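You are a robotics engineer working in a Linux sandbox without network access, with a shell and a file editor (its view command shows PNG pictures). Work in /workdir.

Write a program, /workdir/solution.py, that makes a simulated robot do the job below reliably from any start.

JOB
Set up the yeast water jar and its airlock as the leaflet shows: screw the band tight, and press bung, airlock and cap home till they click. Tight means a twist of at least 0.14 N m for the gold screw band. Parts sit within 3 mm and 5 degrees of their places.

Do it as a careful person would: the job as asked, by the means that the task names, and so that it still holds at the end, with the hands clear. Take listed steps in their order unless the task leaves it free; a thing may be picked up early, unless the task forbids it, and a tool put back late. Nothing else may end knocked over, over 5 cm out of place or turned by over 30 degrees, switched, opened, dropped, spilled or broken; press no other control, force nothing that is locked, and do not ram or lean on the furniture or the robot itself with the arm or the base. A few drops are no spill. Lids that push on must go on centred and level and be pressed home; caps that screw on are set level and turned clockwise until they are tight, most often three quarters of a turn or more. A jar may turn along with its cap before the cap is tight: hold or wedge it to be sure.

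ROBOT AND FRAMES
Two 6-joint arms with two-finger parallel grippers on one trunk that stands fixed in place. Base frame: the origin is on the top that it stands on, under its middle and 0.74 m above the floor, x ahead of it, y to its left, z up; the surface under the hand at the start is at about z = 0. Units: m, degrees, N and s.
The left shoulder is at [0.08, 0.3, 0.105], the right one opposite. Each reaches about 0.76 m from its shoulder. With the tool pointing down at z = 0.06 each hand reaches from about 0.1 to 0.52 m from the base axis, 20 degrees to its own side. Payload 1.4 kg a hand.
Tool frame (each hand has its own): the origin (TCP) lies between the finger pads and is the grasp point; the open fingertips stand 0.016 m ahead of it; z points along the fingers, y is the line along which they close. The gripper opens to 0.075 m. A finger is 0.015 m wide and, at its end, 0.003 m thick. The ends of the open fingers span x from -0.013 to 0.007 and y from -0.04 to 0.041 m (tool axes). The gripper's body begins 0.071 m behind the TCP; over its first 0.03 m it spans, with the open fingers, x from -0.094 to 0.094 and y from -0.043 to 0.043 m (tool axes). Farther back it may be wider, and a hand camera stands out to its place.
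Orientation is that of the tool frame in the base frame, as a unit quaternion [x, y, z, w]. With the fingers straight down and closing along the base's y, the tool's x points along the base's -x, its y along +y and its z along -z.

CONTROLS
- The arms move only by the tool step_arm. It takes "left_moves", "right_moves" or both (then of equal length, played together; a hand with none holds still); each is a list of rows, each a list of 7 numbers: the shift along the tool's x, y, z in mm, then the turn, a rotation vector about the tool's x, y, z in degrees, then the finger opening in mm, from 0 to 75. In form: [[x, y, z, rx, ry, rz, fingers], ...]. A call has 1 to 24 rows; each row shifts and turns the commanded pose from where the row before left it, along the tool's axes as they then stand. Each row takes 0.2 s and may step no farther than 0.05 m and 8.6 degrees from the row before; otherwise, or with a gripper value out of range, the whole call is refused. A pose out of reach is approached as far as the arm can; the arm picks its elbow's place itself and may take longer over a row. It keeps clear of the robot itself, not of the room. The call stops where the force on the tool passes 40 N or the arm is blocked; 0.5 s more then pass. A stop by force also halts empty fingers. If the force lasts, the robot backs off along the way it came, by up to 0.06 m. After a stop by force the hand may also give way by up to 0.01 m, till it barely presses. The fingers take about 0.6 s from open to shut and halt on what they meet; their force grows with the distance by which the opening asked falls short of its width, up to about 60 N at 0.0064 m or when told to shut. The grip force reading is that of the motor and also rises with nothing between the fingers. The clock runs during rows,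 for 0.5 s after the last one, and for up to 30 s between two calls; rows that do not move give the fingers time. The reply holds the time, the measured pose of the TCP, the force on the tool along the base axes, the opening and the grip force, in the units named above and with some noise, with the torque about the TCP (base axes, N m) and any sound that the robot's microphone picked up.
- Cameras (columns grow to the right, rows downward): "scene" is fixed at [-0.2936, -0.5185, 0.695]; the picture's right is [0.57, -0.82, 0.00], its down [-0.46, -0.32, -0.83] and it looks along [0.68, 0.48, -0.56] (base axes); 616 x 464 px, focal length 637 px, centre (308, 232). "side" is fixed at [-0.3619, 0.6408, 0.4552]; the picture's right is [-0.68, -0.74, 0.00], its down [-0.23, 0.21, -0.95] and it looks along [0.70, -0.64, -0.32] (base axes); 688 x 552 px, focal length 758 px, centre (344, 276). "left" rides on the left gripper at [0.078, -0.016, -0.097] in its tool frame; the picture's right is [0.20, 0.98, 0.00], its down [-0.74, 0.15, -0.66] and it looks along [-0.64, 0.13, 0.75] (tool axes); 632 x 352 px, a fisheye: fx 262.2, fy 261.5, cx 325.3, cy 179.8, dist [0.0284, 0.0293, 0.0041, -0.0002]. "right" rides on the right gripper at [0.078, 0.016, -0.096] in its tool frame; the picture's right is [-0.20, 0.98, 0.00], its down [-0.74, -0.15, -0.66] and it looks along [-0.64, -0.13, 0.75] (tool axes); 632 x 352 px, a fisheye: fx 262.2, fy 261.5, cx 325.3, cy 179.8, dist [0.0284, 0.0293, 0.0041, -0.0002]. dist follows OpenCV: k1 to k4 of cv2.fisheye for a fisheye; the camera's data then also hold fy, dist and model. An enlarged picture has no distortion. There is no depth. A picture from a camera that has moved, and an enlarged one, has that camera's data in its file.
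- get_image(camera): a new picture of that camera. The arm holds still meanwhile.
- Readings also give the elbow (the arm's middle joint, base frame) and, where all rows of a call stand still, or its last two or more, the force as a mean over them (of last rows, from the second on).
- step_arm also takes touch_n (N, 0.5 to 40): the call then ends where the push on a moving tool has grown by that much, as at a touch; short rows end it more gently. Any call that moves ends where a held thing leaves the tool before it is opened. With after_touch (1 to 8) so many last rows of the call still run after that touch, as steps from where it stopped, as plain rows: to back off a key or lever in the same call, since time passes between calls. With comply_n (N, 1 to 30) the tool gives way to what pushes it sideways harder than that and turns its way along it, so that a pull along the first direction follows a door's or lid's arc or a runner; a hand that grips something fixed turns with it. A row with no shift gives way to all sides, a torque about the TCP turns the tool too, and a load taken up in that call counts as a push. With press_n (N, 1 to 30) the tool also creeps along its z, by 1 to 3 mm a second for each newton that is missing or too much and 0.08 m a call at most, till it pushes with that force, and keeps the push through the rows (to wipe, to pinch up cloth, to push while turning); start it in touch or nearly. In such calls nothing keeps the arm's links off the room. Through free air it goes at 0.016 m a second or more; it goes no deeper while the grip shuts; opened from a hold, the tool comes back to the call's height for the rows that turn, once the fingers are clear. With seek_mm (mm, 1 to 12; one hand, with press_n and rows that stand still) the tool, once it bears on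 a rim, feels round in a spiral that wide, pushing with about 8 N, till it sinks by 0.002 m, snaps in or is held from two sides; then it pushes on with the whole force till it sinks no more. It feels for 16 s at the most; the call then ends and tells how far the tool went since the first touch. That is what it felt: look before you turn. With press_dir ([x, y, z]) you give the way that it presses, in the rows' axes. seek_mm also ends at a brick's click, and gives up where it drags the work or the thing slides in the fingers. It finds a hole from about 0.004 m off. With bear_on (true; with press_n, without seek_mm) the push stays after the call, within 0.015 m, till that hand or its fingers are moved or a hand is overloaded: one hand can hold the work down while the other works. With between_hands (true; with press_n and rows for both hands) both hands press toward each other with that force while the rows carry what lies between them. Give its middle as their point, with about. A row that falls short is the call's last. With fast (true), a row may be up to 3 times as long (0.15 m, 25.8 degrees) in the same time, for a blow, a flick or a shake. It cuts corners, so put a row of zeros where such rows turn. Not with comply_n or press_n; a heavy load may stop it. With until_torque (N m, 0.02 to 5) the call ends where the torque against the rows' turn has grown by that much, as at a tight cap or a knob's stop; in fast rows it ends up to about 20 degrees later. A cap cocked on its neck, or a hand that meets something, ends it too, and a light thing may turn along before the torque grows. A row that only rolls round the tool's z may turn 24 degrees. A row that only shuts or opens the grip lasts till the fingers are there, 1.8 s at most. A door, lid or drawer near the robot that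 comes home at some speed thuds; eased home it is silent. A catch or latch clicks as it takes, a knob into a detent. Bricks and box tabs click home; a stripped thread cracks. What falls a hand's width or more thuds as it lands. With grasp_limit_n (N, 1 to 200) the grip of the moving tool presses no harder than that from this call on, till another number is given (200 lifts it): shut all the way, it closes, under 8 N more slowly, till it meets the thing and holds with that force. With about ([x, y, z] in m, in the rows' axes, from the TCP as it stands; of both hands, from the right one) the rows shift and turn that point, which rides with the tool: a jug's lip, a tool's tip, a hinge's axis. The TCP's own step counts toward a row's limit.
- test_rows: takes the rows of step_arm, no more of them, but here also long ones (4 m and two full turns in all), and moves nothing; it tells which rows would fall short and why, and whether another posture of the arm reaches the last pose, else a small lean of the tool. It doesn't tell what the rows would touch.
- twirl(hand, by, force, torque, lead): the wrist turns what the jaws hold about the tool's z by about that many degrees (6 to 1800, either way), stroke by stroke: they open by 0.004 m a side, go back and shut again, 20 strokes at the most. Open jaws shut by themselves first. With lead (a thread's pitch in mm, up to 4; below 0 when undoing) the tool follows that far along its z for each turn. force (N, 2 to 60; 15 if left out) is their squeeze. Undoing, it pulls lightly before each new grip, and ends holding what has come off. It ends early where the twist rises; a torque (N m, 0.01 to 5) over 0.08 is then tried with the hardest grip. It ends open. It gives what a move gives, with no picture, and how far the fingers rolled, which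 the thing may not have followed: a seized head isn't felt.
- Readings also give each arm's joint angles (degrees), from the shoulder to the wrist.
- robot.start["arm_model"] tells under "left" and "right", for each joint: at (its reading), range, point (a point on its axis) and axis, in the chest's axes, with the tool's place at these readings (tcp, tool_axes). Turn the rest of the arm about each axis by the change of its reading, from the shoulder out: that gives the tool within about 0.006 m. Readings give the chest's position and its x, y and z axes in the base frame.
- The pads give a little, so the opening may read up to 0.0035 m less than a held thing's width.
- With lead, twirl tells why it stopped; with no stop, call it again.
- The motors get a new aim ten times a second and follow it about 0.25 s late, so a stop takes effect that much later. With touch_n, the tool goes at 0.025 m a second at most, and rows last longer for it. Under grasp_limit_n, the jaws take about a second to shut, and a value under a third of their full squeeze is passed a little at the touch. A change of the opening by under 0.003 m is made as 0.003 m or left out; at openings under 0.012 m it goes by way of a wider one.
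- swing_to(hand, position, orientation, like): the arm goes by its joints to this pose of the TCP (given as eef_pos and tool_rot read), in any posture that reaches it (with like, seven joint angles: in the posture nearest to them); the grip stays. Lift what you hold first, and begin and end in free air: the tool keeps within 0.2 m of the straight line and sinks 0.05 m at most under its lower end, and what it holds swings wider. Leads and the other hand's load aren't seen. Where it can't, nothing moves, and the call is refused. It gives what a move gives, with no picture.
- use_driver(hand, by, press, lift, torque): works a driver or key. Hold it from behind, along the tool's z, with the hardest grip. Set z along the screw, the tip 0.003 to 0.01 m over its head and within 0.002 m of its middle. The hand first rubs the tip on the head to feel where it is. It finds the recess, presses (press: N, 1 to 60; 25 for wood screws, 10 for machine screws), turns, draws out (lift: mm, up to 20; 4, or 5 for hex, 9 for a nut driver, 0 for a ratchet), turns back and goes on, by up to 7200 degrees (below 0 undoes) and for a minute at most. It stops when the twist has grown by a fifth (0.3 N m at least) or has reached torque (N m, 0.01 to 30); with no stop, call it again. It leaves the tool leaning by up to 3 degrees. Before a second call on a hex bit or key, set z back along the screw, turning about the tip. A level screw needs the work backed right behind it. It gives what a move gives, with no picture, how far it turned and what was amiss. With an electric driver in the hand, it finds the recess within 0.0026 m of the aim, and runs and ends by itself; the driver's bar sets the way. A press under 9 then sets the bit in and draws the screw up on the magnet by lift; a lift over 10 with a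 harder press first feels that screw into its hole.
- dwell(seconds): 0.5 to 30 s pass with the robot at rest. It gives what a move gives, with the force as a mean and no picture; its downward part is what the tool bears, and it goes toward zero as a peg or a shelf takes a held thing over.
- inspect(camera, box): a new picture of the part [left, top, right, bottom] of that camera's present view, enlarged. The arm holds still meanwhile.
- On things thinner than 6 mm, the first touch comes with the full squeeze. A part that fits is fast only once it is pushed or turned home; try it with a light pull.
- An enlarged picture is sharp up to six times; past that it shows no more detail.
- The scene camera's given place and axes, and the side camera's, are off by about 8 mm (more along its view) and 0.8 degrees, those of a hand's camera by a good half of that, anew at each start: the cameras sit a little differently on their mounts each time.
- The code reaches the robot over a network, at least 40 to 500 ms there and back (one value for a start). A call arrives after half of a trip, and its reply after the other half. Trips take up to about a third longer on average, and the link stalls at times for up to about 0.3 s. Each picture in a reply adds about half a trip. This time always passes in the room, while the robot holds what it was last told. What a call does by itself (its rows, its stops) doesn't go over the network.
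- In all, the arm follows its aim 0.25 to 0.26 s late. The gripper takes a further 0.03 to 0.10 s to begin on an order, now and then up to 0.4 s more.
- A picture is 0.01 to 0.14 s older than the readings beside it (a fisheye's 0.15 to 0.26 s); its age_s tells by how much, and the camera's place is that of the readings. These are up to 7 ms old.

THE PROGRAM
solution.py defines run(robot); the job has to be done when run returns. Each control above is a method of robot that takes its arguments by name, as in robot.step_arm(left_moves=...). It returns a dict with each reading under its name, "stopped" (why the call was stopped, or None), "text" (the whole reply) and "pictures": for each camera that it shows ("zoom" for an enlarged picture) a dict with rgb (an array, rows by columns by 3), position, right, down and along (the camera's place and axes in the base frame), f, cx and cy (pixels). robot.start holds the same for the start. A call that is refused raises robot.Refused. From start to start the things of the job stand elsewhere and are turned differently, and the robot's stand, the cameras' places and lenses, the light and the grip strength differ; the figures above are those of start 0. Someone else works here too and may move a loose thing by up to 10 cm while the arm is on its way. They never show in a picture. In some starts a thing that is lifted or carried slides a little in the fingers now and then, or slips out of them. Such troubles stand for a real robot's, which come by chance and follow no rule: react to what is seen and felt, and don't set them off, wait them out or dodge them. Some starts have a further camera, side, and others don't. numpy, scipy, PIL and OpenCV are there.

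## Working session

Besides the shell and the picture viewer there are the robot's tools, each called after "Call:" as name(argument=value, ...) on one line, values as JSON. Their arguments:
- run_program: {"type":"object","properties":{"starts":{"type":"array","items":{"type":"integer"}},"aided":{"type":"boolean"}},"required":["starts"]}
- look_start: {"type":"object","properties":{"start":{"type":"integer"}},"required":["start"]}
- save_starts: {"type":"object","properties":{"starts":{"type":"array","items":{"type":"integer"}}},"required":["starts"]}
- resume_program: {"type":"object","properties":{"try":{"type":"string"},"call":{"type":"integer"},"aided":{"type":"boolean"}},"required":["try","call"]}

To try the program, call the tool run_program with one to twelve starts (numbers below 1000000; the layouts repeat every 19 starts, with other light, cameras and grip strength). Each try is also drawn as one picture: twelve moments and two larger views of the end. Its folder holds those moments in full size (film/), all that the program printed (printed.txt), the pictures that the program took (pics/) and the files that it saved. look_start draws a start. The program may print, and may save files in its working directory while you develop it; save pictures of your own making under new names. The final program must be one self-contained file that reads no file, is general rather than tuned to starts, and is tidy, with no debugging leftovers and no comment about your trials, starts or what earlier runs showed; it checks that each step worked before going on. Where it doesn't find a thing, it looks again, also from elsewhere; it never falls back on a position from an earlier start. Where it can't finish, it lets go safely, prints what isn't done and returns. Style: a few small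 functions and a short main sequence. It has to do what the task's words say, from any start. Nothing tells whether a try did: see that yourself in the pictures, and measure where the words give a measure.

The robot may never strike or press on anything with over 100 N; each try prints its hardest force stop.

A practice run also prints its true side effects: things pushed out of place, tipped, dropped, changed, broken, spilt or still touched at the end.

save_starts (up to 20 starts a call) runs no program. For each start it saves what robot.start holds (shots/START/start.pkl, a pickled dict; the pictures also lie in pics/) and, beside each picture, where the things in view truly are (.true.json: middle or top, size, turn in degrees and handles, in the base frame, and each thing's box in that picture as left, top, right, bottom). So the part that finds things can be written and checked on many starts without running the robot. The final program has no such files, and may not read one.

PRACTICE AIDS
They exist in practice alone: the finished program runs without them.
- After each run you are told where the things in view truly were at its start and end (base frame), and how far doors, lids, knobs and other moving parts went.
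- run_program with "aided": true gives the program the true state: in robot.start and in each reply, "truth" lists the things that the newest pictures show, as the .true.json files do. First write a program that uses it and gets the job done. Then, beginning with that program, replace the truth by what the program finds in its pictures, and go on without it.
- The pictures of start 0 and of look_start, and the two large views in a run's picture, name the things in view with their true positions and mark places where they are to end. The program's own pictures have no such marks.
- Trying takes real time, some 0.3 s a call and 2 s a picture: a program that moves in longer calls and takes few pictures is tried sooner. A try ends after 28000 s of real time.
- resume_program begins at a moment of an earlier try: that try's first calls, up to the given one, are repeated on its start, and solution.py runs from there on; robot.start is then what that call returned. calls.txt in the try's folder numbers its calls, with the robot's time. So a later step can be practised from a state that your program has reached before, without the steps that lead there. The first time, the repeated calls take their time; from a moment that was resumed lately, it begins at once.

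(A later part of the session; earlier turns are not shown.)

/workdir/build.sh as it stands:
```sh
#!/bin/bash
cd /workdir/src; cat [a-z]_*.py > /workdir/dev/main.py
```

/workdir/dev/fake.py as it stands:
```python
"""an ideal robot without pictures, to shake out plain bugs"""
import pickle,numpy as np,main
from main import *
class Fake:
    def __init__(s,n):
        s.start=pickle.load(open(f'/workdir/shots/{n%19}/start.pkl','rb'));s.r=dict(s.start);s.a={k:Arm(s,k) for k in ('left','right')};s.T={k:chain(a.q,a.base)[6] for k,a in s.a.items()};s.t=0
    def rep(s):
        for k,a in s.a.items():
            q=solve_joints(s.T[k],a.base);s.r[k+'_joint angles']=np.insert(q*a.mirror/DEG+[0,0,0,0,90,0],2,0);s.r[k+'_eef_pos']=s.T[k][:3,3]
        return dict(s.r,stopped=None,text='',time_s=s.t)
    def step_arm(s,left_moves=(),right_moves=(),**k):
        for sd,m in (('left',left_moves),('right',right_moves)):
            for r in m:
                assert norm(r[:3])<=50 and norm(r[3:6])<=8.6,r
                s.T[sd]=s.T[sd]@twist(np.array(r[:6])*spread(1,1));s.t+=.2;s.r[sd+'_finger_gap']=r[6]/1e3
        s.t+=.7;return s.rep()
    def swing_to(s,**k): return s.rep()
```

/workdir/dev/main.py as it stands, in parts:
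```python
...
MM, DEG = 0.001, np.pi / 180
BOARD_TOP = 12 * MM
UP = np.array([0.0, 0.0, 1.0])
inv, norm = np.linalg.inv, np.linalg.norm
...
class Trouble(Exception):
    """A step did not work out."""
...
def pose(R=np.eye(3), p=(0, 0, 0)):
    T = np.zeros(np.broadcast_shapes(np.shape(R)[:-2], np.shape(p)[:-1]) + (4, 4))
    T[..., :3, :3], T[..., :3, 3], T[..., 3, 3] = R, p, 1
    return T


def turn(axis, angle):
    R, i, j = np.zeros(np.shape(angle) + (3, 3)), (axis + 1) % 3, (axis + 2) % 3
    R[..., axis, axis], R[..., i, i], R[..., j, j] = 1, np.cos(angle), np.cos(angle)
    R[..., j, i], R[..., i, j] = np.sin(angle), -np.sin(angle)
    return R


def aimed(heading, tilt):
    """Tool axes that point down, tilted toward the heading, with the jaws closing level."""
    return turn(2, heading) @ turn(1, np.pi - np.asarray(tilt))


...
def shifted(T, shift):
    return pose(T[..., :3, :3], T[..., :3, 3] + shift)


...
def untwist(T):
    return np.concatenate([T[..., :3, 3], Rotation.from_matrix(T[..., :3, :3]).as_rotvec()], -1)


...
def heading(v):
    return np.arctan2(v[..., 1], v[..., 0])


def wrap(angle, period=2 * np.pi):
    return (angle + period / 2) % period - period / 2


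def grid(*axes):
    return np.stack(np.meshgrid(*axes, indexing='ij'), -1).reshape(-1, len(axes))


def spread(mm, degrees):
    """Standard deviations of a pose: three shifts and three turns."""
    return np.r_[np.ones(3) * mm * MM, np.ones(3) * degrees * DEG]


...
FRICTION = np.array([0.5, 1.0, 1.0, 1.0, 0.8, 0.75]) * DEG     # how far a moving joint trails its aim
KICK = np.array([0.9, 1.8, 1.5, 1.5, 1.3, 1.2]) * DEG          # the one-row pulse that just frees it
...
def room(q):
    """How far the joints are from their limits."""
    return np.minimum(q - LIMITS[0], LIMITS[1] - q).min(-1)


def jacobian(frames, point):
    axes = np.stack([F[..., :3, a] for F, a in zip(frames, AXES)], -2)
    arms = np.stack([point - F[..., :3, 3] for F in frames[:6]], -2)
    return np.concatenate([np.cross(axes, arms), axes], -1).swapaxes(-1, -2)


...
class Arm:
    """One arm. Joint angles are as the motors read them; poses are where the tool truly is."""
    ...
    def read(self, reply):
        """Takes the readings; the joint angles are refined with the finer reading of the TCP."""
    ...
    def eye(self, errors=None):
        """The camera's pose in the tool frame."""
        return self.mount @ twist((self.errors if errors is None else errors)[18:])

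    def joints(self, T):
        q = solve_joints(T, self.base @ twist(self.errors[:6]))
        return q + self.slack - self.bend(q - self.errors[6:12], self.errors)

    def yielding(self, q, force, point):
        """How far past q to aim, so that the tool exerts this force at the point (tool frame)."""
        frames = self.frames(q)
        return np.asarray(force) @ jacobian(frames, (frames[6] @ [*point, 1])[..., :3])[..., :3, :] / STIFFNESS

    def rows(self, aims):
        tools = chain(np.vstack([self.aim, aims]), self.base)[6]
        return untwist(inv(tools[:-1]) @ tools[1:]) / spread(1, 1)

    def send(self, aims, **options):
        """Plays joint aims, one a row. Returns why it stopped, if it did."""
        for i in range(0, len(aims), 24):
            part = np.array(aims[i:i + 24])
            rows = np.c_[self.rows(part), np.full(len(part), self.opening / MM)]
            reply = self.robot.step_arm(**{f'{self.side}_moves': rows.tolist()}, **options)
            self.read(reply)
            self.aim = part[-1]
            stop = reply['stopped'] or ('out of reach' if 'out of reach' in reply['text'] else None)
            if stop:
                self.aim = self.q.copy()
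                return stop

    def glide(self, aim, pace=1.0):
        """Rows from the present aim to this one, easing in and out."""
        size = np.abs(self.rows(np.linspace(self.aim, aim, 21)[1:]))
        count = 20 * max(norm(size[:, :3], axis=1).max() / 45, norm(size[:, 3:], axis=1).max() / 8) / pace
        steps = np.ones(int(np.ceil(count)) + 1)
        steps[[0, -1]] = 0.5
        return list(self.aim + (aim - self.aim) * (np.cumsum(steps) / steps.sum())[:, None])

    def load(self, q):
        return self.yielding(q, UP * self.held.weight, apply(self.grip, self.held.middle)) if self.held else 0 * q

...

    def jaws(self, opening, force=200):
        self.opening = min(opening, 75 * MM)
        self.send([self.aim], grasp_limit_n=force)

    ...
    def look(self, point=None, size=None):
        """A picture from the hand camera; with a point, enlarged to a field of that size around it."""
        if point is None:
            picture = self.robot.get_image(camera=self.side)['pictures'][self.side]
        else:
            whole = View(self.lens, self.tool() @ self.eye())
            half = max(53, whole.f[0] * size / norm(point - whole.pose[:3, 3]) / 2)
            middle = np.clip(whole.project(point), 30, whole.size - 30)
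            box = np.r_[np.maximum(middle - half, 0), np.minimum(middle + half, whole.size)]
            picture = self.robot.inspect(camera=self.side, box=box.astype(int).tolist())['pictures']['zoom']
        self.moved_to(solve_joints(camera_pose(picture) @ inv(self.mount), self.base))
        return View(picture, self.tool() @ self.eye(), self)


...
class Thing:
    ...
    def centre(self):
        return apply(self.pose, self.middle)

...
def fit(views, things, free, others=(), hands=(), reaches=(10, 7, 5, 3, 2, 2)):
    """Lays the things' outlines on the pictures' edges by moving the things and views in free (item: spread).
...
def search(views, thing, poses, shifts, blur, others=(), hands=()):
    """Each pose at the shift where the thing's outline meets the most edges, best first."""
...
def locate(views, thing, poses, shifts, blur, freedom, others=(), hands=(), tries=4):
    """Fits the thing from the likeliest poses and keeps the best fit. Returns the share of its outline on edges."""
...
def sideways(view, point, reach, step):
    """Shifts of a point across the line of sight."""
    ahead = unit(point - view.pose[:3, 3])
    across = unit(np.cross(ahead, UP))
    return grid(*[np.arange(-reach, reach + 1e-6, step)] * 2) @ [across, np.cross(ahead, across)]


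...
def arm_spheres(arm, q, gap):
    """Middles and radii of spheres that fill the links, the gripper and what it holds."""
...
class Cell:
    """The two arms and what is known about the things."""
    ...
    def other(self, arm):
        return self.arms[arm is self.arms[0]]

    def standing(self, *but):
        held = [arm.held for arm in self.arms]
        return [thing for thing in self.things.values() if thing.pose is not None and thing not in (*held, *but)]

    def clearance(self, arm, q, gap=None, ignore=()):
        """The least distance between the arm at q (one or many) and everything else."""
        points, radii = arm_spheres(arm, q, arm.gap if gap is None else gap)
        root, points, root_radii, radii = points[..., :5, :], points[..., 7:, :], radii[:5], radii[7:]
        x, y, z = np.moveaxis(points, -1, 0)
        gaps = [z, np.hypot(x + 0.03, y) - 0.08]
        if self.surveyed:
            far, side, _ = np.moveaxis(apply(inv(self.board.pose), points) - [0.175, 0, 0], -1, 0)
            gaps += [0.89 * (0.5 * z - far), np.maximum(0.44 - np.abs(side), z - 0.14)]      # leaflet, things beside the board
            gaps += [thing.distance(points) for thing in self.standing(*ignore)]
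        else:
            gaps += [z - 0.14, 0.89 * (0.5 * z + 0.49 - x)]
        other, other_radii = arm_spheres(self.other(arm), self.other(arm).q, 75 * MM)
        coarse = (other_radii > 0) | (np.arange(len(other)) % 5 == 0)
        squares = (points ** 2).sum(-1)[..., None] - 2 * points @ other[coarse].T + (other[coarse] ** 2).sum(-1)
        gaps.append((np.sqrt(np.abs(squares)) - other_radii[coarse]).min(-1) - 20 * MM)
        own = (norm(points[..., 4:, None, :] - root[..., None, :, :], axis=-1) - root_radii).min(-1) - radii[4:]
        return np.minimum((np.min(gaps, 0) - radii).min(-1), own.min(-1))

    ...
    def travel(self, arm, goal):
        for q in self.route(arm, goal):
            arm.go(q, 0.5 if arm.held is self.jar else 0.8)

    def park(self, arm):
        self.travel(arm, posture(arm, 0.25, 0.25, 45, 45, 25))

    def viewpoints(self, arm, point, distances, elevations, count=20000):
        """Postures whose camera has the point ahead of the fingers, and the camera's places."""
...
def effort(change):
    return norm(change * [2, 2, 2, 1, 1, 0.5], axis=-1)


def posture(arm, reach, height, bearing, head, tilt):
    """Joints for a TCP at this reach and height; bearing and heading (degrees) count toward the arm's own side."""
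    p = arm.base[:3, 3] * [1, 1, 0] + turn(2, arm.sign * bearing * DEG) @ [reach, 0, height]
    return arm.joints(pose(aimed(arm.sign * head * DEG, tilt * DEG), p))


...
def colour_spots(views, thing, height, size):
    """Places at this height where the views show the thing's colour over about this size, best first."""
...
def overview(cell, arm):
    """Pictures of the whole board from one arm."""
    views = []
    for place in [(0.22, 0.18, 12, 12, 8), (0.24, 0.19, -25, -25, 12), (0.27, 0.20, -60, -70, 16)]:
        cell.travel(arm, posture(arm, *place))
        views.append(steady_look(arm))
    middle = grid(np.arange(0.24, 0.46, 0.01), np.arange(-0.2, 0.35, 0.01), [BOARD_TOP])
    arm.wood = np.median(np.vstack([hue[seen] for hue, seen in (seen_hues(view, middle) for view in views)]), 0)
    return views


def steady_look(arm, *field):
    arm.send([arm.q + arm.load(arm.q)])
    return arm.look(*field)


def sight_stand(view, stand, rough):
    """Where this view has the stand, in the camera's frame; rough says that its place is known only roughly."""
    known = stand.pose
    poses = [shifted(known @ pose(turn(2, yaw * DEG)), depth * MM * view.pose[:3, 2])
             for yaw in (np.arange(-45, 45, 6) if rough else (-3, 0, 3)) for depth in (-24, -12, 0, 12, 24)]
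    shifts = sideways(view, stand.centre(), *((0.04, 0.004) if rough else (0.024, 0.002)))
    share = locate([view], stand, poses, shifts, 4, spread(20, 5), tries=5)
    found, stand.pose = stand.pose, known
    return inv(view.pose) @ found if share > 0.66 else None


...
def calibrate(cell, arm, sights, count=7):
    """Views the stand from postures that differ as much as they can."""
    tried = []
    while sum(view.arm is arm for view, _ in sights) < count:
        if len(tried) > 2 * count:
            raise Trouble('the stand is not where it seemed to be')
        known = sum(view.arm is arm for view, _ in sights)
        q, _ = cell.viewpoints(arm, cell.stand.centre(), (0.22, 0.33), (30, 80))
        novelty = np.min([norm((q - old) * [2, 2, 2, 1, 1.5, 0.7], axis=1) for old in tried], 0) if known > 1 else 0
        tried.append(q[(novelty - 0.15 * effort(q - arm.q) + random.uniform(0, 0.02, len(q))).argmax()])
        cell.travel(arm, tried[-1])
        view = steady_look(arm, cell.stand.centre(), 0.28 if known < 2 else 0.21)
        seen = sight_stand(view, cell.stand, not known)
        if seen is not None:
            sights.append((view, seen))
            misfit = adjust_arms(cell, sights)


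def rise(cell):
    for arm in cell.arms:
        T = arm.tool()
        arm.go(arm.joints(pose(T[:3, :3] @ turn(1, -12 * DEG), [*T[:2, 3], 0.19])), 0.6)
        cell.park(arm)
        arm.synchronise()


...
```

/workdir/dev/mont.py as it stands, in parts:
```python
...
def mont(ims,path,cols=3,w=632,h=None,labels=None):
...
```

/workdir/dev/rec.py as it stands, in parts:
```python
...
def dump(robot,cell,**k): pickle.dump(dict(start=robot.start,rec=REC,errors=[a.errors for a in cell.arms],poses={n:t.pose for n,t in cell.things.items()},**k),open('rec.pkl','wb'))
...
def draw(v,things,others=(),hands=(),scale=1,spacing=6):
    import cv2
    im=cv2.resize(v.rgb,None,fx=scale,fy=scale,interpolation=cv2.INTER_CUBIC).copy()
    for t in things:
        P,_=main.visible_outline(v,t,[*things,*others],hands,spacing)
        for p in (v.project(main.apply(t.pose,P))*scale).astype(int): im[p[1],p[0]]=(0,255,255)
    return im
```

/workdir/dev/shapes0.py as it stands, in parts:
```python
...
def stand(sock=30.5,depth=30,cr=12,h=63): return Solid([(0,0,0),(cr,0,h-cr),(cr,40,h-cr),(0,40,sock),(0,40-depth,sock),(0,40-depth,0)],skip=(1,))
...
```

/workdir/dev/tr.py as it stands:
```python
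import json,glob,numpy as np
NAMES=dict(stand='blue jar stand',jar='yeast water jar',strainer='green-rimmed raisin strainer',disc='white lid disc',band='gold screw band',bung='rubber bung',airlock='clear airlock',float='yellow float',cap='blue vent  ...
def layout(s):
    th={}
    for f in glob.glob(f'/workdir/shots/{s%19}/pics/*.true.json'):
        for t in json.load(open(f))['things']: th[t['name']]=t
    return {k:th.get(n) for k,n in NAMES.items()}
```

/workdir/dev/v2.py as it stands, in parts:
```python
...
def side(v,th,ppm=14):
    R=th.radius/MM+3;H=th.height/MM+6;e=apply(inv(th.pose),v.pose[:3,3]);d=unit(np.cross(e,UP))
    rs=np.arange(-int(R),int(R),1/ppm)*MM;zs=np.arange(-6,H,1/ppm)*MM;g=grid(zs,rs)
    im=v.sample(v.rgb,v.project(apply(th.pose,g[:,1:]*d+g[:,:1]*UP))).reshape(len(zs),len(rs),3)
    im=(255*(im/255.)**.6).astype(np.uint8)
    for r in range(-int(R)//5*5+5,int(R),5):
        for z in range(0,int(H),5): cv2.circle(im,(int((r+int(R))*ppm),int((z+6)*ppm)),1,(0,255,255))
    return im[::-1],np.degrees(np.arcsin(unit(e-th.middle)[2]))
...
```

```bash
cd /workdir && python3 - <<'E'
s=open('src/b_arm.py').read()
a=s.index("    def glide(");b=s.index("    def load(")
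s=s[:a]+'''    def glide(self, start, aim, pace=1.0):
        """Aims from the one to the other, easing in and out."""
        size = np.abs(self.rows(start, np.linspace(start, aim, 21)[1:]))
        count = 20 * max(norm(size[:, :3], axis=1).max() / 45, norm(size[:, 3:], axis=1).max() / 8) / pace
        steps = np.ones(int(np.ceil(count)) + 1)
        steps[[0, -1]] = 0.5
        return list(start + (aim - start) * (np.cumsum(steps) / steps.sum())[:, None])

'''+s[b:]
s=s.replace("def rows(self, aims):","def rows(self, start, aims):").replace("np.vstack([self.aim, aims])","np.vstack([start, aims])").replace("self.rows(part)","self.rows(self.aim, part)")
a=s.index("    def go(");b=s.index("    def jaws(")
s=s[:a]+'''    def play(self, aims, **options):
        """Like send, from wherever the aim is; a stop means trouble."""
        stop = self.send(self.glide(self.aim, aims[0])[:-2] + list(aims), **options)
        if stop:
            raise Trouble(f'the {self.side} arm stopped: {stop}')

    def go(self, q, pace=1.0):
        """Goes to q, aiming past it by what friction and load will take."""
        ahead = FRICTION * np.clip((q - self.q) / (0.5 * DEG), -1, 1)
        start = self.q + self.load(self.q) + ahead
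        self.play([start] + self.glide(start, q + self.load(q) + ahead, pace))

    def relax(self):
        self.play([self.q + self.load(self.q)])

    def nudge(self, step):
        """Moves the joints by small steps with one short pulse each, and learns the pulses' size."""
        way = np.sign(step) * (np.abs(step) > 0.04 * DEG)
        which, before, rest = ((way > 0).astype(int), np.arange(6)), self.q, self.q + step + self.load(self.q)
        self.play([rest, rest + way * self.kick[which], rest])
        short = np.abs(way) * (np.abs(step) - way * (self.q - before))
        stuck = np.abs(way) * (way * (self.q - before) < 0.03 * DEG)
        self.kick[which] = np.clip(self.kick[which] + np.clip(0.6 * short, -0.4 * DEG, 0.3 * DEG) + 0.2 * DEG * stuck, 0, 2 * KICK)
        note('  nudge', step / DEG, (self.q - before) / DEG, self.kick[which] / DEG)

    def correction(self, goal, frame):
        """The joint steps that bring a frame on the tool to the goal, sparing the big joints if it can,
        and the shift that each step gives."""
        frames = self.frames()
        now, weight = frames[6] @ frame, np.r_[1, 1, 1, 0.025, 0.025, 0.025]
        error = weight * np.r_[goal[:3, 3] - now[:3, 3], untwist(goal @ inv(now))[3:]]
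        for used in ([0, 1, 0, 1, 1, 1], 1):
            J = weight[:, None] * jacobian(frames, now[:3, 3]) * used
            step = np.linalg.solve(J.T @ J + 1e-5 * np.eye(6), J.T @ error)
            if norm(J @ step - error) < 0.45 * MM:
                break
        return step, J

    def settle(self, goal, frame, within, joints=1):
        """Nudges these joints until the rest of their way is this short. Returns whether it was so from the start."""
        for count in range(10):
            step, J = self.correction(goal, frame)
            note('  settle', norm(J @ (step * joints)) / MM)
            if norm(J @ (step * joints)) < within:
                break
            self.nudge(step * joints)
        return count == 0

'''+s[b:]
s=s.replace("""        if point is None:
            picture""","""        self.relax()
        if point is None:
            picture""")
open('src/b_arm.py','w').write(s)

s=open('src/e_find.py').read()
a=s.index("def steady_look(");b=s.index("def sight_stand")
s=s[:a]+s[b:]
s=s.replace("steady_look(arm)","arm.look()").replace("steady_look(arm, ","arm.look(")
s=s.replace("(0.22, 0.33), (30, 80))","(0.22, 0.35), (30, 80))")
open('src/e_find.py','w').write(s)

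s=open('src/d_cell.py').read()
s=s.replace('''    def clearance(self, arm, q, gap=None, ignore=()):
        """The least distance between the arm at q (one or many) and everything else."""''','''    def hands(self):
        return [(arm.tool(), arm.gap) for arm in self.arms]

    def clearance(self, arm, q, gap=None, ignore=(), other_q=None):
        """The least distance between the arm at q (one or many) and everything else."""''')
s=s.replace("arm_spheres(self.other(arm), self.other(arm).q, 75 * MM)","arm_spheres(self.other(arm), self.other(arm).q if other_q is None else other_q, 75 * MM)")
s=s.replace('''        self.travel(arm, posture(arm, 0.25, 0.25, 45, 45, 25))
''','''        if effort(arm.q - parked(arm)) > 0.2:
            self.travel(arm, parked(arm))
''')
s=s.replace('''def posture(arm,''','''def parked(arm):
    return posture(arm, 0.25, 0.25, 45, 45, 25)


def posture(arm,''')
open('src/d_cell.py','w').write(s)
E
cat > src/f_pick.py <<'E'
# ---------------------------------------------------------------- picking up

class Step:
    """How a part is held and put on its base. Heights (mm) are those of its foot on the base: where it
    enters, where it is let go and where it sits. The pad point (x, z) grips its axis at grip_height."""

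    def __init__(self, part, base, entry, release, seat, grip_height, width, pad, tilts, squeeze, push=0):
        self.part, self.base, self.squeeze, self.push = part, base, squeeze, push
        self.entry, self.release, self.seat, self.grip_height, self.width = np.array([entry, release, seat, grip_height, width]) * MM
        self.pad, self.tilts = np.array([pad[0], 0, pad[1]]) * MM, np.array(tilts) * DEG
        self.spins = np.arange(0, 360, 90 if part.core else 6) * DEG

    def grip(self, tilt):
        R = aimed(0, tilt)
        return inv(pose(R, self.grip_height * UP - R @ self.pad))

    def over_base(self, height, spin=0.0):
        return self.base.pose @ pose(turn(2, spin), height * UP)


def make_steps(cell):
    low, steep = np.arange(5, 41, 5), np.r_[-90:-29:5, 30:91:5]
    return [Step(cell.jar, cell.stand, 40, 12.5, 12.5, 80, 57.6, (0, 5), np.arange(25, 81, 5), 40),
            Step(cell.strainer, cell.jar, 126, 109.5, 102.6, 21, 46.5, (3, 15), low, 15),
            Step(cell.disc, cell.strainer, 29, 22.8, 22.8, 13.5, 27, (3, 15), low, 25),
            Step(cell.band, cell.disc, 8.7, -9.3, -9.3, 8, 57, (3, 15), low, 25),
            Step(cell.bung, cell.disc, 20, 8, 8, 16.5, 28, (3, 15), low, 60, push=30),
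            Step(cell.airlock, cell.bung, 23, 4, 4, 52, 38, (0, 5), steep, 60, push=30),
            Step(cell.float, cell.airlock, 75, 53, 26, 31, 24, (3, 11), np.r_[low[:5], steep], 15),
            Step(cell.cap, cell.airlock, 75, 65, 65, 5.5, 45, (3, 15), low, 60, push=30)]


BACKED = pose(p=-50 * MM * UP)


def strain(q):
    """How awkward a posture is; infinite out of reach."""
    cost = (8 * DEG / room(q)) ** 2 + (q[..., 4] / (45 * DEG)) ** 2 + (q[..., 5] / (110 * DEG)) ** 2 + (35 * DEG / q[..., 2]) ** 4
    return np.where(room(q) > 1.5 * DEG, cost, np.inf)


def hold_costs(cell, arm, tools, gap, part, push=0):
    """What speaks against each of these tool poses for taking or leaving the part."""
    q = arm.joints(np.stack([tools, tools @ BACKED, shifted(tools, 40 * MM * UP)]))
    pushing = q[0] + arm.yielding(q[0], -push * UP, (0, 0, 0))
    cost = strain(np.concatenate([q, [pushing]])).mean(0)
    able = np.isfinite(cost)
    for ignore, wanted in [((part,), 1 * MM), ((part, cell.board), 6 * MM)] if able.any() else ():
        free = cell.clearance(arm, q[:2, able], gap, ignore, parked(cell.other(arm))).min(0)
        cost[able] += np.where(free > 0.3 * MM, wanted / free, np.inf)
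    return cost


def plan_grasp(cell, step):
    """The arm, its opening, the grip and the part's spins at both ends that suit best."""
    plans = []
    for arm in cell.arms:
        for tilt in step.tilts:
            grip = step.grip(tilt)
            there = hold_costs(cell, arm, step.over_base(step.release, step.spins) @ inv(grip), step.width + 8 * MM, step.part, step.push)
            for margin in (8 * MM, 4 * MM) if np.isfinite(there.min()) else ():
                opening = step.width + 2 * margin
                here = hold_costs(cell, arm, step.part.pose @ pose(turn(2, step.spins)) @ inv(grip), opening, step.part)
                cost = here.min() + there.min() + 8 * MM / margin + ((abs(tilt) - 25 * DEG) / (50 * DEG)) ** 2
                plans.append((cost, arm, opening, grip, step.spins[here.argmin()], step.spins[there.argmin()], tilt))
    best = min(plans, key=lambda plan: plan[0], default=[np.inf])
    if not np.isfinite(best[0]):
        raise Trouble(f'no hand can take the {step.part.name} as it lies')
    note('plan', step.part.name, best[0], best[1].side, best[2] / MM, best[-1] / DEG)
    return best[1:-1]


def field(thing):
    return np.hypot(thing.height, 2 * thing.radius) + 25 * MM


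def pick(cell, step):
    """Lifts the part. Returns the arm that has it, and the spin at which to set it on its base."""
    part = step.part
    arm, opening, grip, spin, final_spin = plan_grasp(cell, step)
    grasp = lambda: part.pose @ pose(turn(2, spin)) @ inv(grip)
    cell.park(cell.other(arm))
    arm.jaws(75 * MM)
    cell.travel(arm, arm.joints(grasp() @ BACKED))
    view, expected = arm.look(part.centre(), field(part) + 15 * MM), part.pose
    share = locate([view], part, [expected], sideways(view, part.centre(), 12 * MM, 0.8 * MM), 3, spread(5, 3), cell.standing())
    note('pregrasp', share, untwist(inv(expected) @ part.pose) / spread(1, 1), arm.q / DEG)
    if share < (0.25 if part.clear else 0.45):
        raise Trouble(f'the {part.name} is not where it was')
    arm.opening = opening
    arm.go(arm.joints(grasp() @ BACKED))
    arm.go(arm.joints(shifted(grasp(), 2 * MM * UP)), 0.25)
    arm.settle(grasp(), np.eye(4), 0.9 * MM)
    arm.jaws(0, step.squeeze)
    arm.relax()
    note('gripped', arm.gap / MM, untwist(inv(grasp()) @ arm.tool()) / spread(1, 1))
    if not -5 * MM < arm.gap - step.width < 1.5 * MM:
        raise Trouble(f'the {part.name} is not between the fingers')
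    arm.held, arm.grip = part, inv(arm.tool()) @ part.pose @ pose(turn(2, spin))
    arm.go(arm.joints(shifted(arm.tool(), 40 * MM * UP)), 0.3)
    note('lifted', arm.gap / MM, arm.force, (arm.aim - arm.q) / DEG)
    return arm, final_spin


E
cat > src/g_place.py <<'E'
# ---------------------------------------------------------------- putting on

def watch(cell, arm, step):
    """Brings the other arm's camera to where it sees the joint from the side."""
    watcher, point = cell.other(arm), step.over_base(step.entry)[:3, 3]
    q, eyes = cell.viewpoints(watcher, point, (0.17, 0.3), (8, 35), 60000)
    own = heading((arm.tool() @ arm.eye())[:3, 3] - point)
    cost = 3 * np.abs(np.cos(heading(eyes - point) - own)) + norm(eyes - point, axis=1) / 0.15 + 0.3 * strain(q)
    for k in np.argsort(cost)[:10]:
        try:
            return cell.travel(watcher, q[k])
        except Trouble:
            continue
    raise Trouble(f'the {watcher.side} camera cannot get to see the {step.base.name}')


def gauge(cell, arm, step, point, size):
    """Both cameras' views of the joint, each set right by the things that stand there."""
    stack = [thing for thing in cell.stack[-3:] if thing is not step.part]
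    hidden, views = [*cell.stack, step.part], []
    for looker in (arm, cell.other(arm)):
        view, base = looker.look(point, size), step.base.pose
        found = search([view], step.base, [base], sideways(view, point, 7 * MM, 0.4 * MM), 2, hidden, cell.hands())[0]
        view.pose, step.base.pose = shifted(view.pose, base[:3, 3] - found[:3, 3]), base
        share = fit([view], stack, {view: spread(1.5, 0.3)}, hidden, cell.hands(), (6, 4, 3, 2))
        note(' gauge', looker.side, (base - found)[:3, 3] / MM, share)
        views.append(view)
    return views, stack


def measure(cell, arm, step, rough):
    """Finds where the held part is over its base; rough allows for its having slid in the fingers."""
    part, tool = step.part, arm.tool()
    part.pose = tool @ arm.grip
    point = (part.pose[:3, 3] + step.over_base(step.entry)[:3, 3]) / 2 + UP * min(part.height, 0.06) / 4
    views, stack = gauge(cell, arm, step, point, 0.13 if part is cell.jar else 0.1)
    tool = views[0].pose @ inv(arm.eye())
    pivot = tool @ pose(p=step.pad)
    poses = [pivot @ pose(turn(1, angle * DEG)) @ inv(pivot) @ (tool @ arm.grip if rough else part.pose) for angle in (range(-12, 13, 3) if rough else [0])]
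    reach = np.arange(-6, 6.1, 0.5) if rough else np.arange(-1.5, 1.6, 0.5)
    shifts = grid(reach, np.arange(-1.5, 1.6, 0.5), reach) * MM @ tool[:3, :3].T
    locate(views, part, poses, shifts, 2, spread(3, 3), cell.stack, cell.hands(), 3)
    free = {part: spread(3, 3), **{view: spread(1, 0.2) for view in views}, **{thing: spread(0.2, 0.2) for thing in stack}}
    share = fit(views, [part, *stack], free, cell.stack, cell.hands(), (3, 2, 2))
    note(' measure', share, untwist(inv(arm.tool() @ arm.grip) @ part.pose) / spread(1, 1), 'on base', untwist(inv(step.base.pose) @ part.pose) / spread(1, 1))
    SHOW(views, [part, *stack], cell)
    arm.grip = inv(arm.tool()) @ part.pose


def aligned(arm, step, height):
    """The held part's pose on its base's axis at this height, with its spin changed as little as may be."""
    spin = heading((inv(step.base.pose) @ arm.tool() @ arm.grip)[:3, 0])
    return step.over_base(height, spin - wrap(spin, np.pi / 2) if step.part.core else spin)


def foot_height(arm, step):
    return (inv(step.base.pose) @ arm.tool() @ arm.grip)[2, 3]


def hover(cell, arm, step, spin):
    """Holds the part just over its base, so that a dip of the shoulder alone takes it in."""
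    cell.travel(arm, arm.joints(step.over_base(step.entry + 25 * MM, spin) @ inv(arm.grip)))
    arm.go(arm.joints(step.over_base(step.entry + 15 * MM, spin) @ inv(arm.grip)), 0.3)
    watch(cell, arm, step)
    measure(cell, arm, step, True)
    arm.go(arm.joints(aligned(arm, step, step.entry + 5 * MM) @ inv(arm.grip)), 0.15)
    for count in range(4):
        if arm.settle(aligned(arm, step, step.entry), arm.grip, 0.35 * MM, np.arange(6) != 1) and count:
            break
        measure(cell, arm, step, False)


def dip(arm, step):
    swing = arm.correction(aligned(arm, step, step.entry - 5 * MM), arm.grip)[0][1]
    start = arm.q + arm.load(arm.q)
    arm.play(start + np.linspace(FRICTION[1], FRICTION[1] + swing, 6)[:, None] * (np.arange(6) == 1))
    note('dip', (inv(step.base.pose) @ arm.tool() @ arm.grip)[:3, 3] / MM, step.entry / MM, arm.force)


def bear(arm, step, height, force):
    """Aims the held part down to this height, and pushes straight down with this force besides."""
    q = arm.joints(aligned(arm, step, height) @ inv(arm.grip))
    ahead = FRICTION * np.clip((q - arm.q) / (0.5 * DEG), -1, 1)
    aim = q + ahead + arm.load(q) + arm.yielding(q, -force * UP, arm.grip[:3, 3])
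    arm.play(arm.glide(arm.aim, aim, 0.15))
    now = inv(aligned(arm, step, 0)) @ arm.tool() @ arm.grip
    note('bear', force, height / MM, untwist(now) / spread(1, 1), arm.force, arm.gap / MM, {k: v for k, v in arm.reply.items() if 'sound' in k or 'hear' in k})


def let_go(cell, arm, step):
    arm.play(arm.glide(arm.aim, arm.q, 0.3))
    step.part.pose, arm.held = arm.tool() @ arm.grip, None
    arm.jaws(step.width + 16 * MM)
    arm.go(arm.joints(arm.tool() @ BACKED), 0.3)


def check(cell, arm, step):
    """Where the part sits, against where it should."""
    part = step.part
    seat = part.pose = step.over_base(step.seat, heading((inv(step.base.pose) @ part.pose)[:3, 0]))
    views, stack = gauge(cell, arm, step, step.over_base(step.entry + min(part.height, 0.06) / 4)[:3, 3], 0.13 if part is cell.jar else 0.1)
    locate(views, part, [seat], grid(*[np.arange(-1, 1.1, 0.5)] * 2, np.arange(-3, 14, 0.5)) * MM, 2, spread(2, 2), cell.stack, cell.hands())
    free = {part: spread(2, 2), **{view: spread(1, 0.2) for view in views}, **{thing: spread(0.2, 0.2) for thing in stack}}
    share = fit(views, [part, *stack], free, cell.stack, cell.hands(), (3, 2, 2))
    note('check', part.name, share, untwist(inv(seat) @ part.pose) / spread(1, 1))
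    SHOW(views, [part, *stack], cell)


def SHOW(*a):
    pass


E
./build.sh
cat >> dev/rec.py <<'E'
import os
SHOWN=[0]
def SHOW(views,things,cell):
    from mont import mont
    mont([draw(v,things,cell.stack,cell.hands()) for v in views],'show%02d.png'%SHOWN[0],cols=2,w=632,h=632);print('  -> show%02d'%SHOWN[0]);SHOWN[0]+=1
main.SHOW=SHOW
class Counting:
    """counts the calls, for checkpoints"""
    def __init__(s,r): s.r=r;s.start=r.start;s.n=0;s.Refused=r.Refused;s.last=r.start
    def __getattr__(s,k):
        def f(**a):
            s.n+=1;o=getattr(s.r,k)(**a)
            if 'left_eef_pos' in o: s.last=o
            return o
        return f
def checkpoint(cell,name,**k):
    rb=cell.arms[0].robot;cell.arms[0].relax()
    keep=[(a.robot,a.reply) for a in cell.arms]
    for a in cell.arms: a.robot=None;a.reply={'time_s':a.reply['time_s']}
    os.makedirs('/workdir/cp',exist_ok=True)
    pickle.dump((cell.__dict__,k,rb.n),open('/workdir/cp/%s_%.2f.pkl'%(os.getcwd().split('start')[-1],rb.last['time_s']),'wb'))
    for a,(r,p) in zip(cell.arms,keep): a.robot,a.reply=r,p
    print('CHECKPOINT',name,'call',rb.n,'t',rb.last['time_s'])
def restore(rb):
    import glob
    fs=glob.glob('/workdir/cp/%s_*.pkl'%os.getcwd().split('start')[-1].split('_')[0]);t=rb.start['time_s']
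    f=min(fs,key=lambda f:abs(float(f.split('_')[-1][:-4])-t));print('restore',f,t)
    d,k,rb.n=pickle.load(open(f,'rb'));cell=main.Cell.__new__(main.Cell);cell.__dict__.update(d)
    for a in cell.arms: a.robot=rb;a.read(rb.start)
    return cell,k
E
cat > solution.py <<'E'
import sys;sys.path.insert(0,'/workdir/dev')
from main import *
from rec import *
import tr,os,time
def truth(cell,L,names):
    for n in names:
        t=L[n];th=cell.things[n];R=turn(2,t['yaw']*DEG+(np.pi/2 if n=='board' else 0))@turn(1,-t['tilt']*DEG)
        th.pose=pose(R,np.array(t['centre'])-R@th.middle+cell.off)
def run(robot):
    robot=Counting(robot);L=tr.layout(int(os.getcwd().split('start')[-1].split('_')[0]))
    if robot.start['time_s']>1: cell,k=restore(robot)
    else:
        cell=Cell(robot);rise(cell);sights=[];views=[]
        for arm in cell.arms:
            TAG[0]='over';views+=overview(cell,arm)
            if cell.stand.pose is None:
                p=colour_spots(views,cell.stand,.05,.13)[0];cell.stand.pose=pose(p=[*p[:2],BOARD_TOP])
            TAG[0]='cal';calibrate(cell,arm,sights);cell.park(arm)
        cell.off=(cell.stand.pose[:3,3]-L['stand']['centre'])*[1,1,0];note(cell.off*1e3)
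        truth(cell,L,[n for n in L if n!='stand']);cell.surveyed=True;cell.stack=[cell.stand];dump(robot,cell)
    TAG[0]='work'
    for step in make_steps(cell)[len(cell.stack)-1:3]:
        checkpoint(cell,step.part.name)
        arm,spin=pick(cell,step)
        hover(cell,arm,step,spin)
        dip(arm,step)
        bear(arm,step,step.release,0)
        if step.release==step.seat: bear(arm,step,step.release,3)
        let_go(cell,arm,step);check(cell,arm,step);cell.stack.append(step.part)
    checkpoint(cell,'end')
E
cat > dev/t4.py <<'E'
import sys,time;sys.path.insert(0,'/workdir/dev');sys.path.insert(0,'/workdir')
import main
from main import *
from fake import *
import tr
def truth(cell,L,names):
    for n in names:
        t=L[n];th=cell.things[n];R=turn(2,t['yaw']*DEG+(np.pi/2 if n=='board' else 0))@turn(1,-t['tilt']*DEG)
        th.pose=pose(R,np.array(t['centre'])-R@th.middle)
def note(*a):
    if a[0]=='plan': print('%s %.1f%s %d %d|'%(a[1][:4],a[2],a[3][0],a[4]-0,a[5]+.5*np.sign(a[5])),end=' ')
main.note=note
if __name__=='__main__':
  for n in range(19):
    cell=Cell(Fake(n));L=tr.layout(n);rise(cell);t=time.time();truth(cell,L,L);cell.surveyed=True;print(n,end=': ')
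    for step in make_steps(cell):
        try: plan_grasp(cell,step)
        except Trouble as e: print('FAIL',step.part.name,end='| ')
        step.part.pose=step.over_base(step.seat)
    print(round(time.time()-t,1))
E
python3 dev/t4.py
```

```text
0: jar 1.8l 73 25| stra 5.3l 62 20| disc 3.1l 42 25| band 4.1l 73 30| bung 5.4l 44 25| airl 4.5l 54 70| floa 4.1l 40 45| cap 3.3l 61 40| 7.2
1: jar 1.9l 73 25| stra 5.1l 62 20| disc 3.1l 42 25| band 4.0l 73 30| bung 5.4l 44 25| FAIL airlock| floa 5.7r 40 90| cap 3.4l 61 40| 5.5
2: jar 1.8l 73 30| stra 5.8l 62 30| disc 3.3l 42 30| band 4.1l 73 35| bung 6.2l 44 30| airl 4.3r 54 75| floa 4.2l 40 50| cap 4.0l 61 40| 4.8
3: jar 2.1l 73 25| stra 7.9r 62 35| disc 3.3l 42 25| band 4.4l 73 25| bung 5.4l 44 25| airl 5.6r 54 -60| floa 4.2l 40 45| cap 3.4r 61 40| 7.4
4: jar 1.9l 73 25| stra 5.9l 62 20| disc 3.4l 42 25| band 3.8l 73 30| bung 5.8l 44 25| airl 4.4r 54 75| floa 4.2l 40 50| cap 3.3r 61 40| 6.3
5: jar 1.9l 73 30| stra 5.4l 62 20| disc 3.1l 42 30| band 3.8l 73 30| bung 5.5l 44 25| FAIL airlock| floa 5.3l 40 90| cap 3.5r 61 40| 5.6
6: jar 1.7l 73 30| stra 5.4l 62 25| disc 3.2l 42 30| band 3.6l 73 35| bung 5.9l 44 25| airl 5.7l 54 -45| floa 4.2l 40 45| FAIL cap| 5.4
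7: jar 1.9l 73 30| stra 5.2l 62 25| disc 3.2l 42 30| band 4.3l 73 35| bung 6.7r 44 30| airl 4.4r 54 85| floa 4.2l 40 50| cap 3.6r 61 40| 5.7
8: jar 1.7l 73 25| stra 4.9l 62 20| disc 3.1l 42 25| band 3.7l 73 30| bung 5.3l 44 25| airl 4.4l 54 85| floa 4.2l 40 45| cap 3.4l 61 40| 4.9
9: jar 2.2l 73 25| stra 5.3l 62 20| disc 3.2l 42 25| band 4.0l 73 25| bung 5.6l 44 25| airl 3.4r 54 80| floa 4.2l 40 45| cap 4.4l 61 40| 6.0
10: jar 1.9l 73 25| stra 5.6l 62 25| disc 3.2l 42 30| band 3.8l 73 35| bung 6.0l 44 30| airl 4.8r 54 75| floa 4.4l 40 45| cap 3.8l 61 40| 4.9
11: jar 2.3l 73 30| stra 5.2r 62 20| disc 3.4r 42 40| band 4.5l 73 40| bung 5.7r 44 25| airl 5.1r 54 -50| floa 4.2l 40 50| cap 3.2r 61 40| 5.4
12: jar 1.7l 73 25| stra 6.1l 62 25| disc 3.6l 42 30| band 3.7l 73 30| bung 6.0l 44 30| airl 5.4r 54 -60| floa 4.2l 40 45| cap 3.9r 61 40| 5.6
13: jar 1.9l 73 25| stra 5.2l 62 20| disc 3.1l 42 25| band 4.3l 73 30| bung 5.7l 44 25| airl 5.2l 54 -45| floa 4.2l 40 45| cap 3.4r 61 40| 6.1
14: jar 2.4l 73 30| stra 5.2r 62 25| disc 3.4l 42 35| band 4.6l 73 40| bung 5.5r 44 25| airl 5.6r 54 90| floa 4.4l 40 50| cap 3.2r 61 40| 4.6
15: jar 1.9l 73 25| stra 5.4r 62 25| disc 3.1l 42 30| band 3.9l 73 30| bung 5.8l 44 25| airl 5.3r 54 -45| floa 4.2l 40 45| cap 3.4r 61 40| 6.7
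16: jar 1.7l 73 30| stra 5.8l 62 30| disc 3.3l 42 30| band 4.3l 73 35| bung 6.6l 44 30| airl 3.3r 54 65| floa 6.1r 40 85| cap 3.8l 61 40| 3.7
17: jar 1.7l 73 25| stra 5.2l 62 20| disc 3.1l 42 25| band 4.0l 73 25| bung 5.3l 44 25| airl 3.3r 54 50| floa 4.2l 40 45| cap 3.6l 61 40| 5.3
18: jar 1.5l 73 30| stra 5.6l 62 20| disc 3.3l 42 25| band 3.6l 73 30| bung 5.4l 44 25| airl 4.0r 54 90| floa 7.6l 32 90| cap 3.3l 61 40| 6.0
```

Call:
run_program(starts=[57], aided=true)

```text
start 57: the program crashed; ended at 135 s after 74 calls; force stops 0; side effects: none; picture: runs/013_start57/film.png
truly, at the start (base frame, m): blue jar stand middle [0.335, 0.037, 0.032], turned 177.0 degrees; yeast water jar middle [0.444, 0.188, 0.075], turned 178.0 degrees; green-rimmed raisin strainer middle [0.225, 0.233, 0.027], turned -21.0 degrees; white lid disc middle [0.31, 0.33, 0.022], turned -90.0 degrees; yellow float middle [0.25, -0.186, 0.03], turned -43.0 degrees; gold screw band middle [0.385, 0.278, 0.022], turned -8.0 degrees; rubber bung middle [0.212, 0.076, 0.024], turned -100.0 degrees; clear airlock middle [0.344, -0.156, 0.031], turned 12.0 degrees; blue vent cap middle [0.344, -0.229, 0.018], turned -39.0 degrees; airlock rest middle [0.41, -0.095, 0.023], turned -90.0 degrees; airlock board middle [0.37, 0.07, 0.006], turned -90.0 degrees; airlock leaflet middle [0.645, -0.17, 0.133], turned -90.0 degrees; napkin middle [0.548, -0.566, 0.026], its own corners [[0.475, -0.494, 0.001], [0.531, -0.618, 0.001], [0.5, -0.659, 0.01], [0.69, -0.5, 0.003]], 23% lying open; dark trug handle middle [0.425, 0.69, 0.008], turned -90.0 degrees; trug middle [0.593, 0.667, 0.065], turned -93.0 degrees
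truly, at the end (base frame, m): blue jar stand middle [0.335, 0.037, 0.032], turned 177.0 degrees; yeast water jar middle [0.444, 0.188, 0.075], turned 178.0 degrees; green-rimmed raisin strainer middle [0.225, 0.233, 0.027], turned -21.0 degrees; white lid disc middle [0.31, 0.33, 0.022], turned -90.0 degrees; yellow float middle [0.25, -0.186, 0.03], turned -43.0 degrees; gold screw band middle [0.385, 0.278, 0.022], turned -8.0 degrees; rubber bung middle [0.212, 0.076, 0.024], turned -100.0 degrees; clear airlock middle [0.344, -0.156, 0.031], turned 12.0 degrees; blue vent cap middle [0.344, -0.229, 0.018], turned -39.0 degrees; dark trug handle middle [0.425, 0.69, 0.008], turned -90.0 degrees; napkin middle [0.548, -0.566, 0.026], its own corners [[0.475, -0.494, 0.001], [0.531, -0.618, 0.001], [0.5, -0.659, 0.01], [0.69, -0.5, 0.003]], 23% lying open
[-6.73 -2.24 -0.  ]
CHECKPOINT jar call 73 t 133.3
plan jar 1.78 left 73.6 25.0
Traceback (most recent call last):
  File "solution.py", line 24, in run
    arm,spin=pick(cell,step)
             ~~~~^^^^^^^^^^^
  File "/workdir/dev/main.py", line 888, in pick
    cell.travel(arm, arm.joints(grasp() @ BACKED))
    ~~~~~~~~~~~^^^^^^^^^^^^^^^^^^^^^^^^^^^^^^^^^^^
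  File "/workdir/dev/main.py", line 657, in travel
    for q in self.route(arm, goal):
             ~~~~~~~~~~^^^^^^^^^^^
  File "/workdir/dev/main.py", line 654, in route
    raise Trouble(f'the {arm.side} arm has no free way')
main.Trouble: the left arm has no free way
```

```bash
cd /workdir && python3 - <<'E'
s=open('src/f_pick.py').read()
s=s.replace("""BACKED = pose(p=-50 * MM * UP)


""","").replace("""        self.spins = np""","""        self.back = pose(p=-UP * (45 * MM + part.height - self.grip_height))
        self.spins = np""")
s=s.replace("def hold_costs(cell, arm, tools, gap, part, push=0):","def hold_costs(cell, arm, step, tools, gap, push=0):").replace("tools @ BACKED","tools @ step.back").replace("[((part,), 1 * MM), ((part, cell.board), 6 * MM)]","[((step.part,), 1 * MM), ((step.part, cell.board), 6 * MM)]")
s=s.replace("hold_costs(cell, arm, step.over_base(step.release, step.spins) @ inv(grip), step.width + 8 * MM, step.part, step.push)","hold_costs(cell, arm, step, step.over_base(step.release, step.spins) @ inv(grip), step.width + 8 * MM, step.push)")
s=s.replace("hold_costs(cell, arm, step.part.pose @ pose(turn(2, step.spins)) @ inv(grip), opening, step.part)","hold_costs(cell, arm, step, step.part.pose @ pose(turn(2, step.spins)) @ inv(grip), opening)").replace("BACKED","step.back")
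open('src/f_pick.py','w').write(s)
s=open('src/g_place.py').read().replace("BACKED","step.back")
open('src/g_place.py','w').write(s)
E
./build.sh; cat > dev/t5.py <<'E'
from t4 import *
main.locate=lambda *a,**k:1
main.measure=lambda *a,**k:1
main.sideways=lambda *a:0
Arm.look=lambda *a:None
Arm.settle=lambda *a:True
_j=Arm.jaws
W=[0]
def jaws(s,o,f=0): _j(s,o or W[0],f)
Arm.jaws=jaws
main.FRICTION*=0
main.note=lambda *a:0
for n in map(int,sys.argv[1:]) if sys.argv[1:] else range(19):
    cell=Cell(Fake(n));L=tr.layout(n);rise(cell);t=time.time();truth(cell,L,L);cell.surveyed=True;print(n,end=': ')
    for step in make_steps(cell):
        W[0]=step.width;step.part.weight=0;at='pick'
        try:
            arm,spin=pick(cell,step);at='hover';hover(cell,arm,step,spin);w=cell.other(arm)
            P=step.over_base(step.entry)[:3,3];d=[(a.tool()@a.eye())[:3,3]-P for a in (arm,w)]
            print('%s%d/%d'%(arm.side[0],abs(wrap(heading(d[0])-heading(d[1])))/DEG,norm(d[1])*100),end=' ')
            bear(arm,step,step.release,0);let_go(cell,arm,step)
        except Trouble as e:
            print('FAIL',step.part.name,at,e,end='| ')
            for a in cell.arms: a.held=None;a.go(parked(a))
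        step.part.pose=step.over_base(step.seat)
    print(round(time.time()-t,1),int(cell.arms[0].robot.t))
E
cd dev; python3 t5.py
```

```text
0: l88/26 l88/25 l90/26 l89/27 l92/26 l89/26 l91/25 l90/25 15.6 289
1: l91/28 l88/26 l89/26 l92/27 l90/26 FAIL airlock pick no hand can take the airlock as it lies| r90/24 l92/24 13.0 260
2: l92/25 l90/27 l89/26 l94/24 l89/25 r90/22 l90/26 l90/25 13.0 285
3: l114/25 r91/26 l88/26 l111/28 l88/27 r111/22 l90/22 r89/25 19.3 299
4: l86/25 l87/24 l89/25 l91/27 l88/24 r88/20 l90/24 r90/25 14.8 295
5: l87/29 l89/23 l93/24 l91/27 l88/25 FAIL airlock pick no hand can take the airlock as it lies| l90/24 r89/23 12.5 256
6: l88/26 l86/25 l89/28 l88/25 l90/25 l95/24 l92/25 FAIL cap pick no hand can take the cap as it lies| 11.4 262
7: l90/25 l90/29 l90/25 l93/25 r89/27 r87/23 l91/25 r92/24 17.2 294
8: l83/26 l85/25 l88/26 l87/28 l90/26 l93/25 l94/25 l88/26 17.7 315
9: r91/25 l89/24 l93/24 l84/26 l94/24 r87/23 l88/25 l89/25 27.2 285
10: l87/26 l87/27 l93/24 l90/25 l85/26 r90/24 l91/25 l87/26 14.1 283
11: l93/26 r87/25 r85/23 l96/23 r89/28 r102/28 l88/27 r89/26 17.4 288
12: l89/28 l84/26 l88/25 l86/24 l92/24 r90/29 l90/25 r88/23 13.6 285
13: l88/28 l92/24 l90/26 l88/27 l84/26 l110/28 l88/22 r92/26 19.8 305
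14: l92/26 r94/25 l89/26 l93/25 r88/26 FAIL airlock pick no hand can take the airlock as it lies| l91/25 r88/24 14.4 261
15: l95/24 r89/26 l90/25 l91/26 l92/24 r114/24 l90/24 r90/26 20.8 282
16: l91/24 l86/24 l90/26 l82/27 l85/26 r90/24 r90/23 l88/25 12.3 284
17: l86/27 l89/26 l89/29 l88/26 l89/26 r96/23 l86/23 l89/24 17.5 301
18: l90/28 l89/26 l94/23 l91/25 l88/24 r93/22 l87/23 l89/23 16.8 280
```

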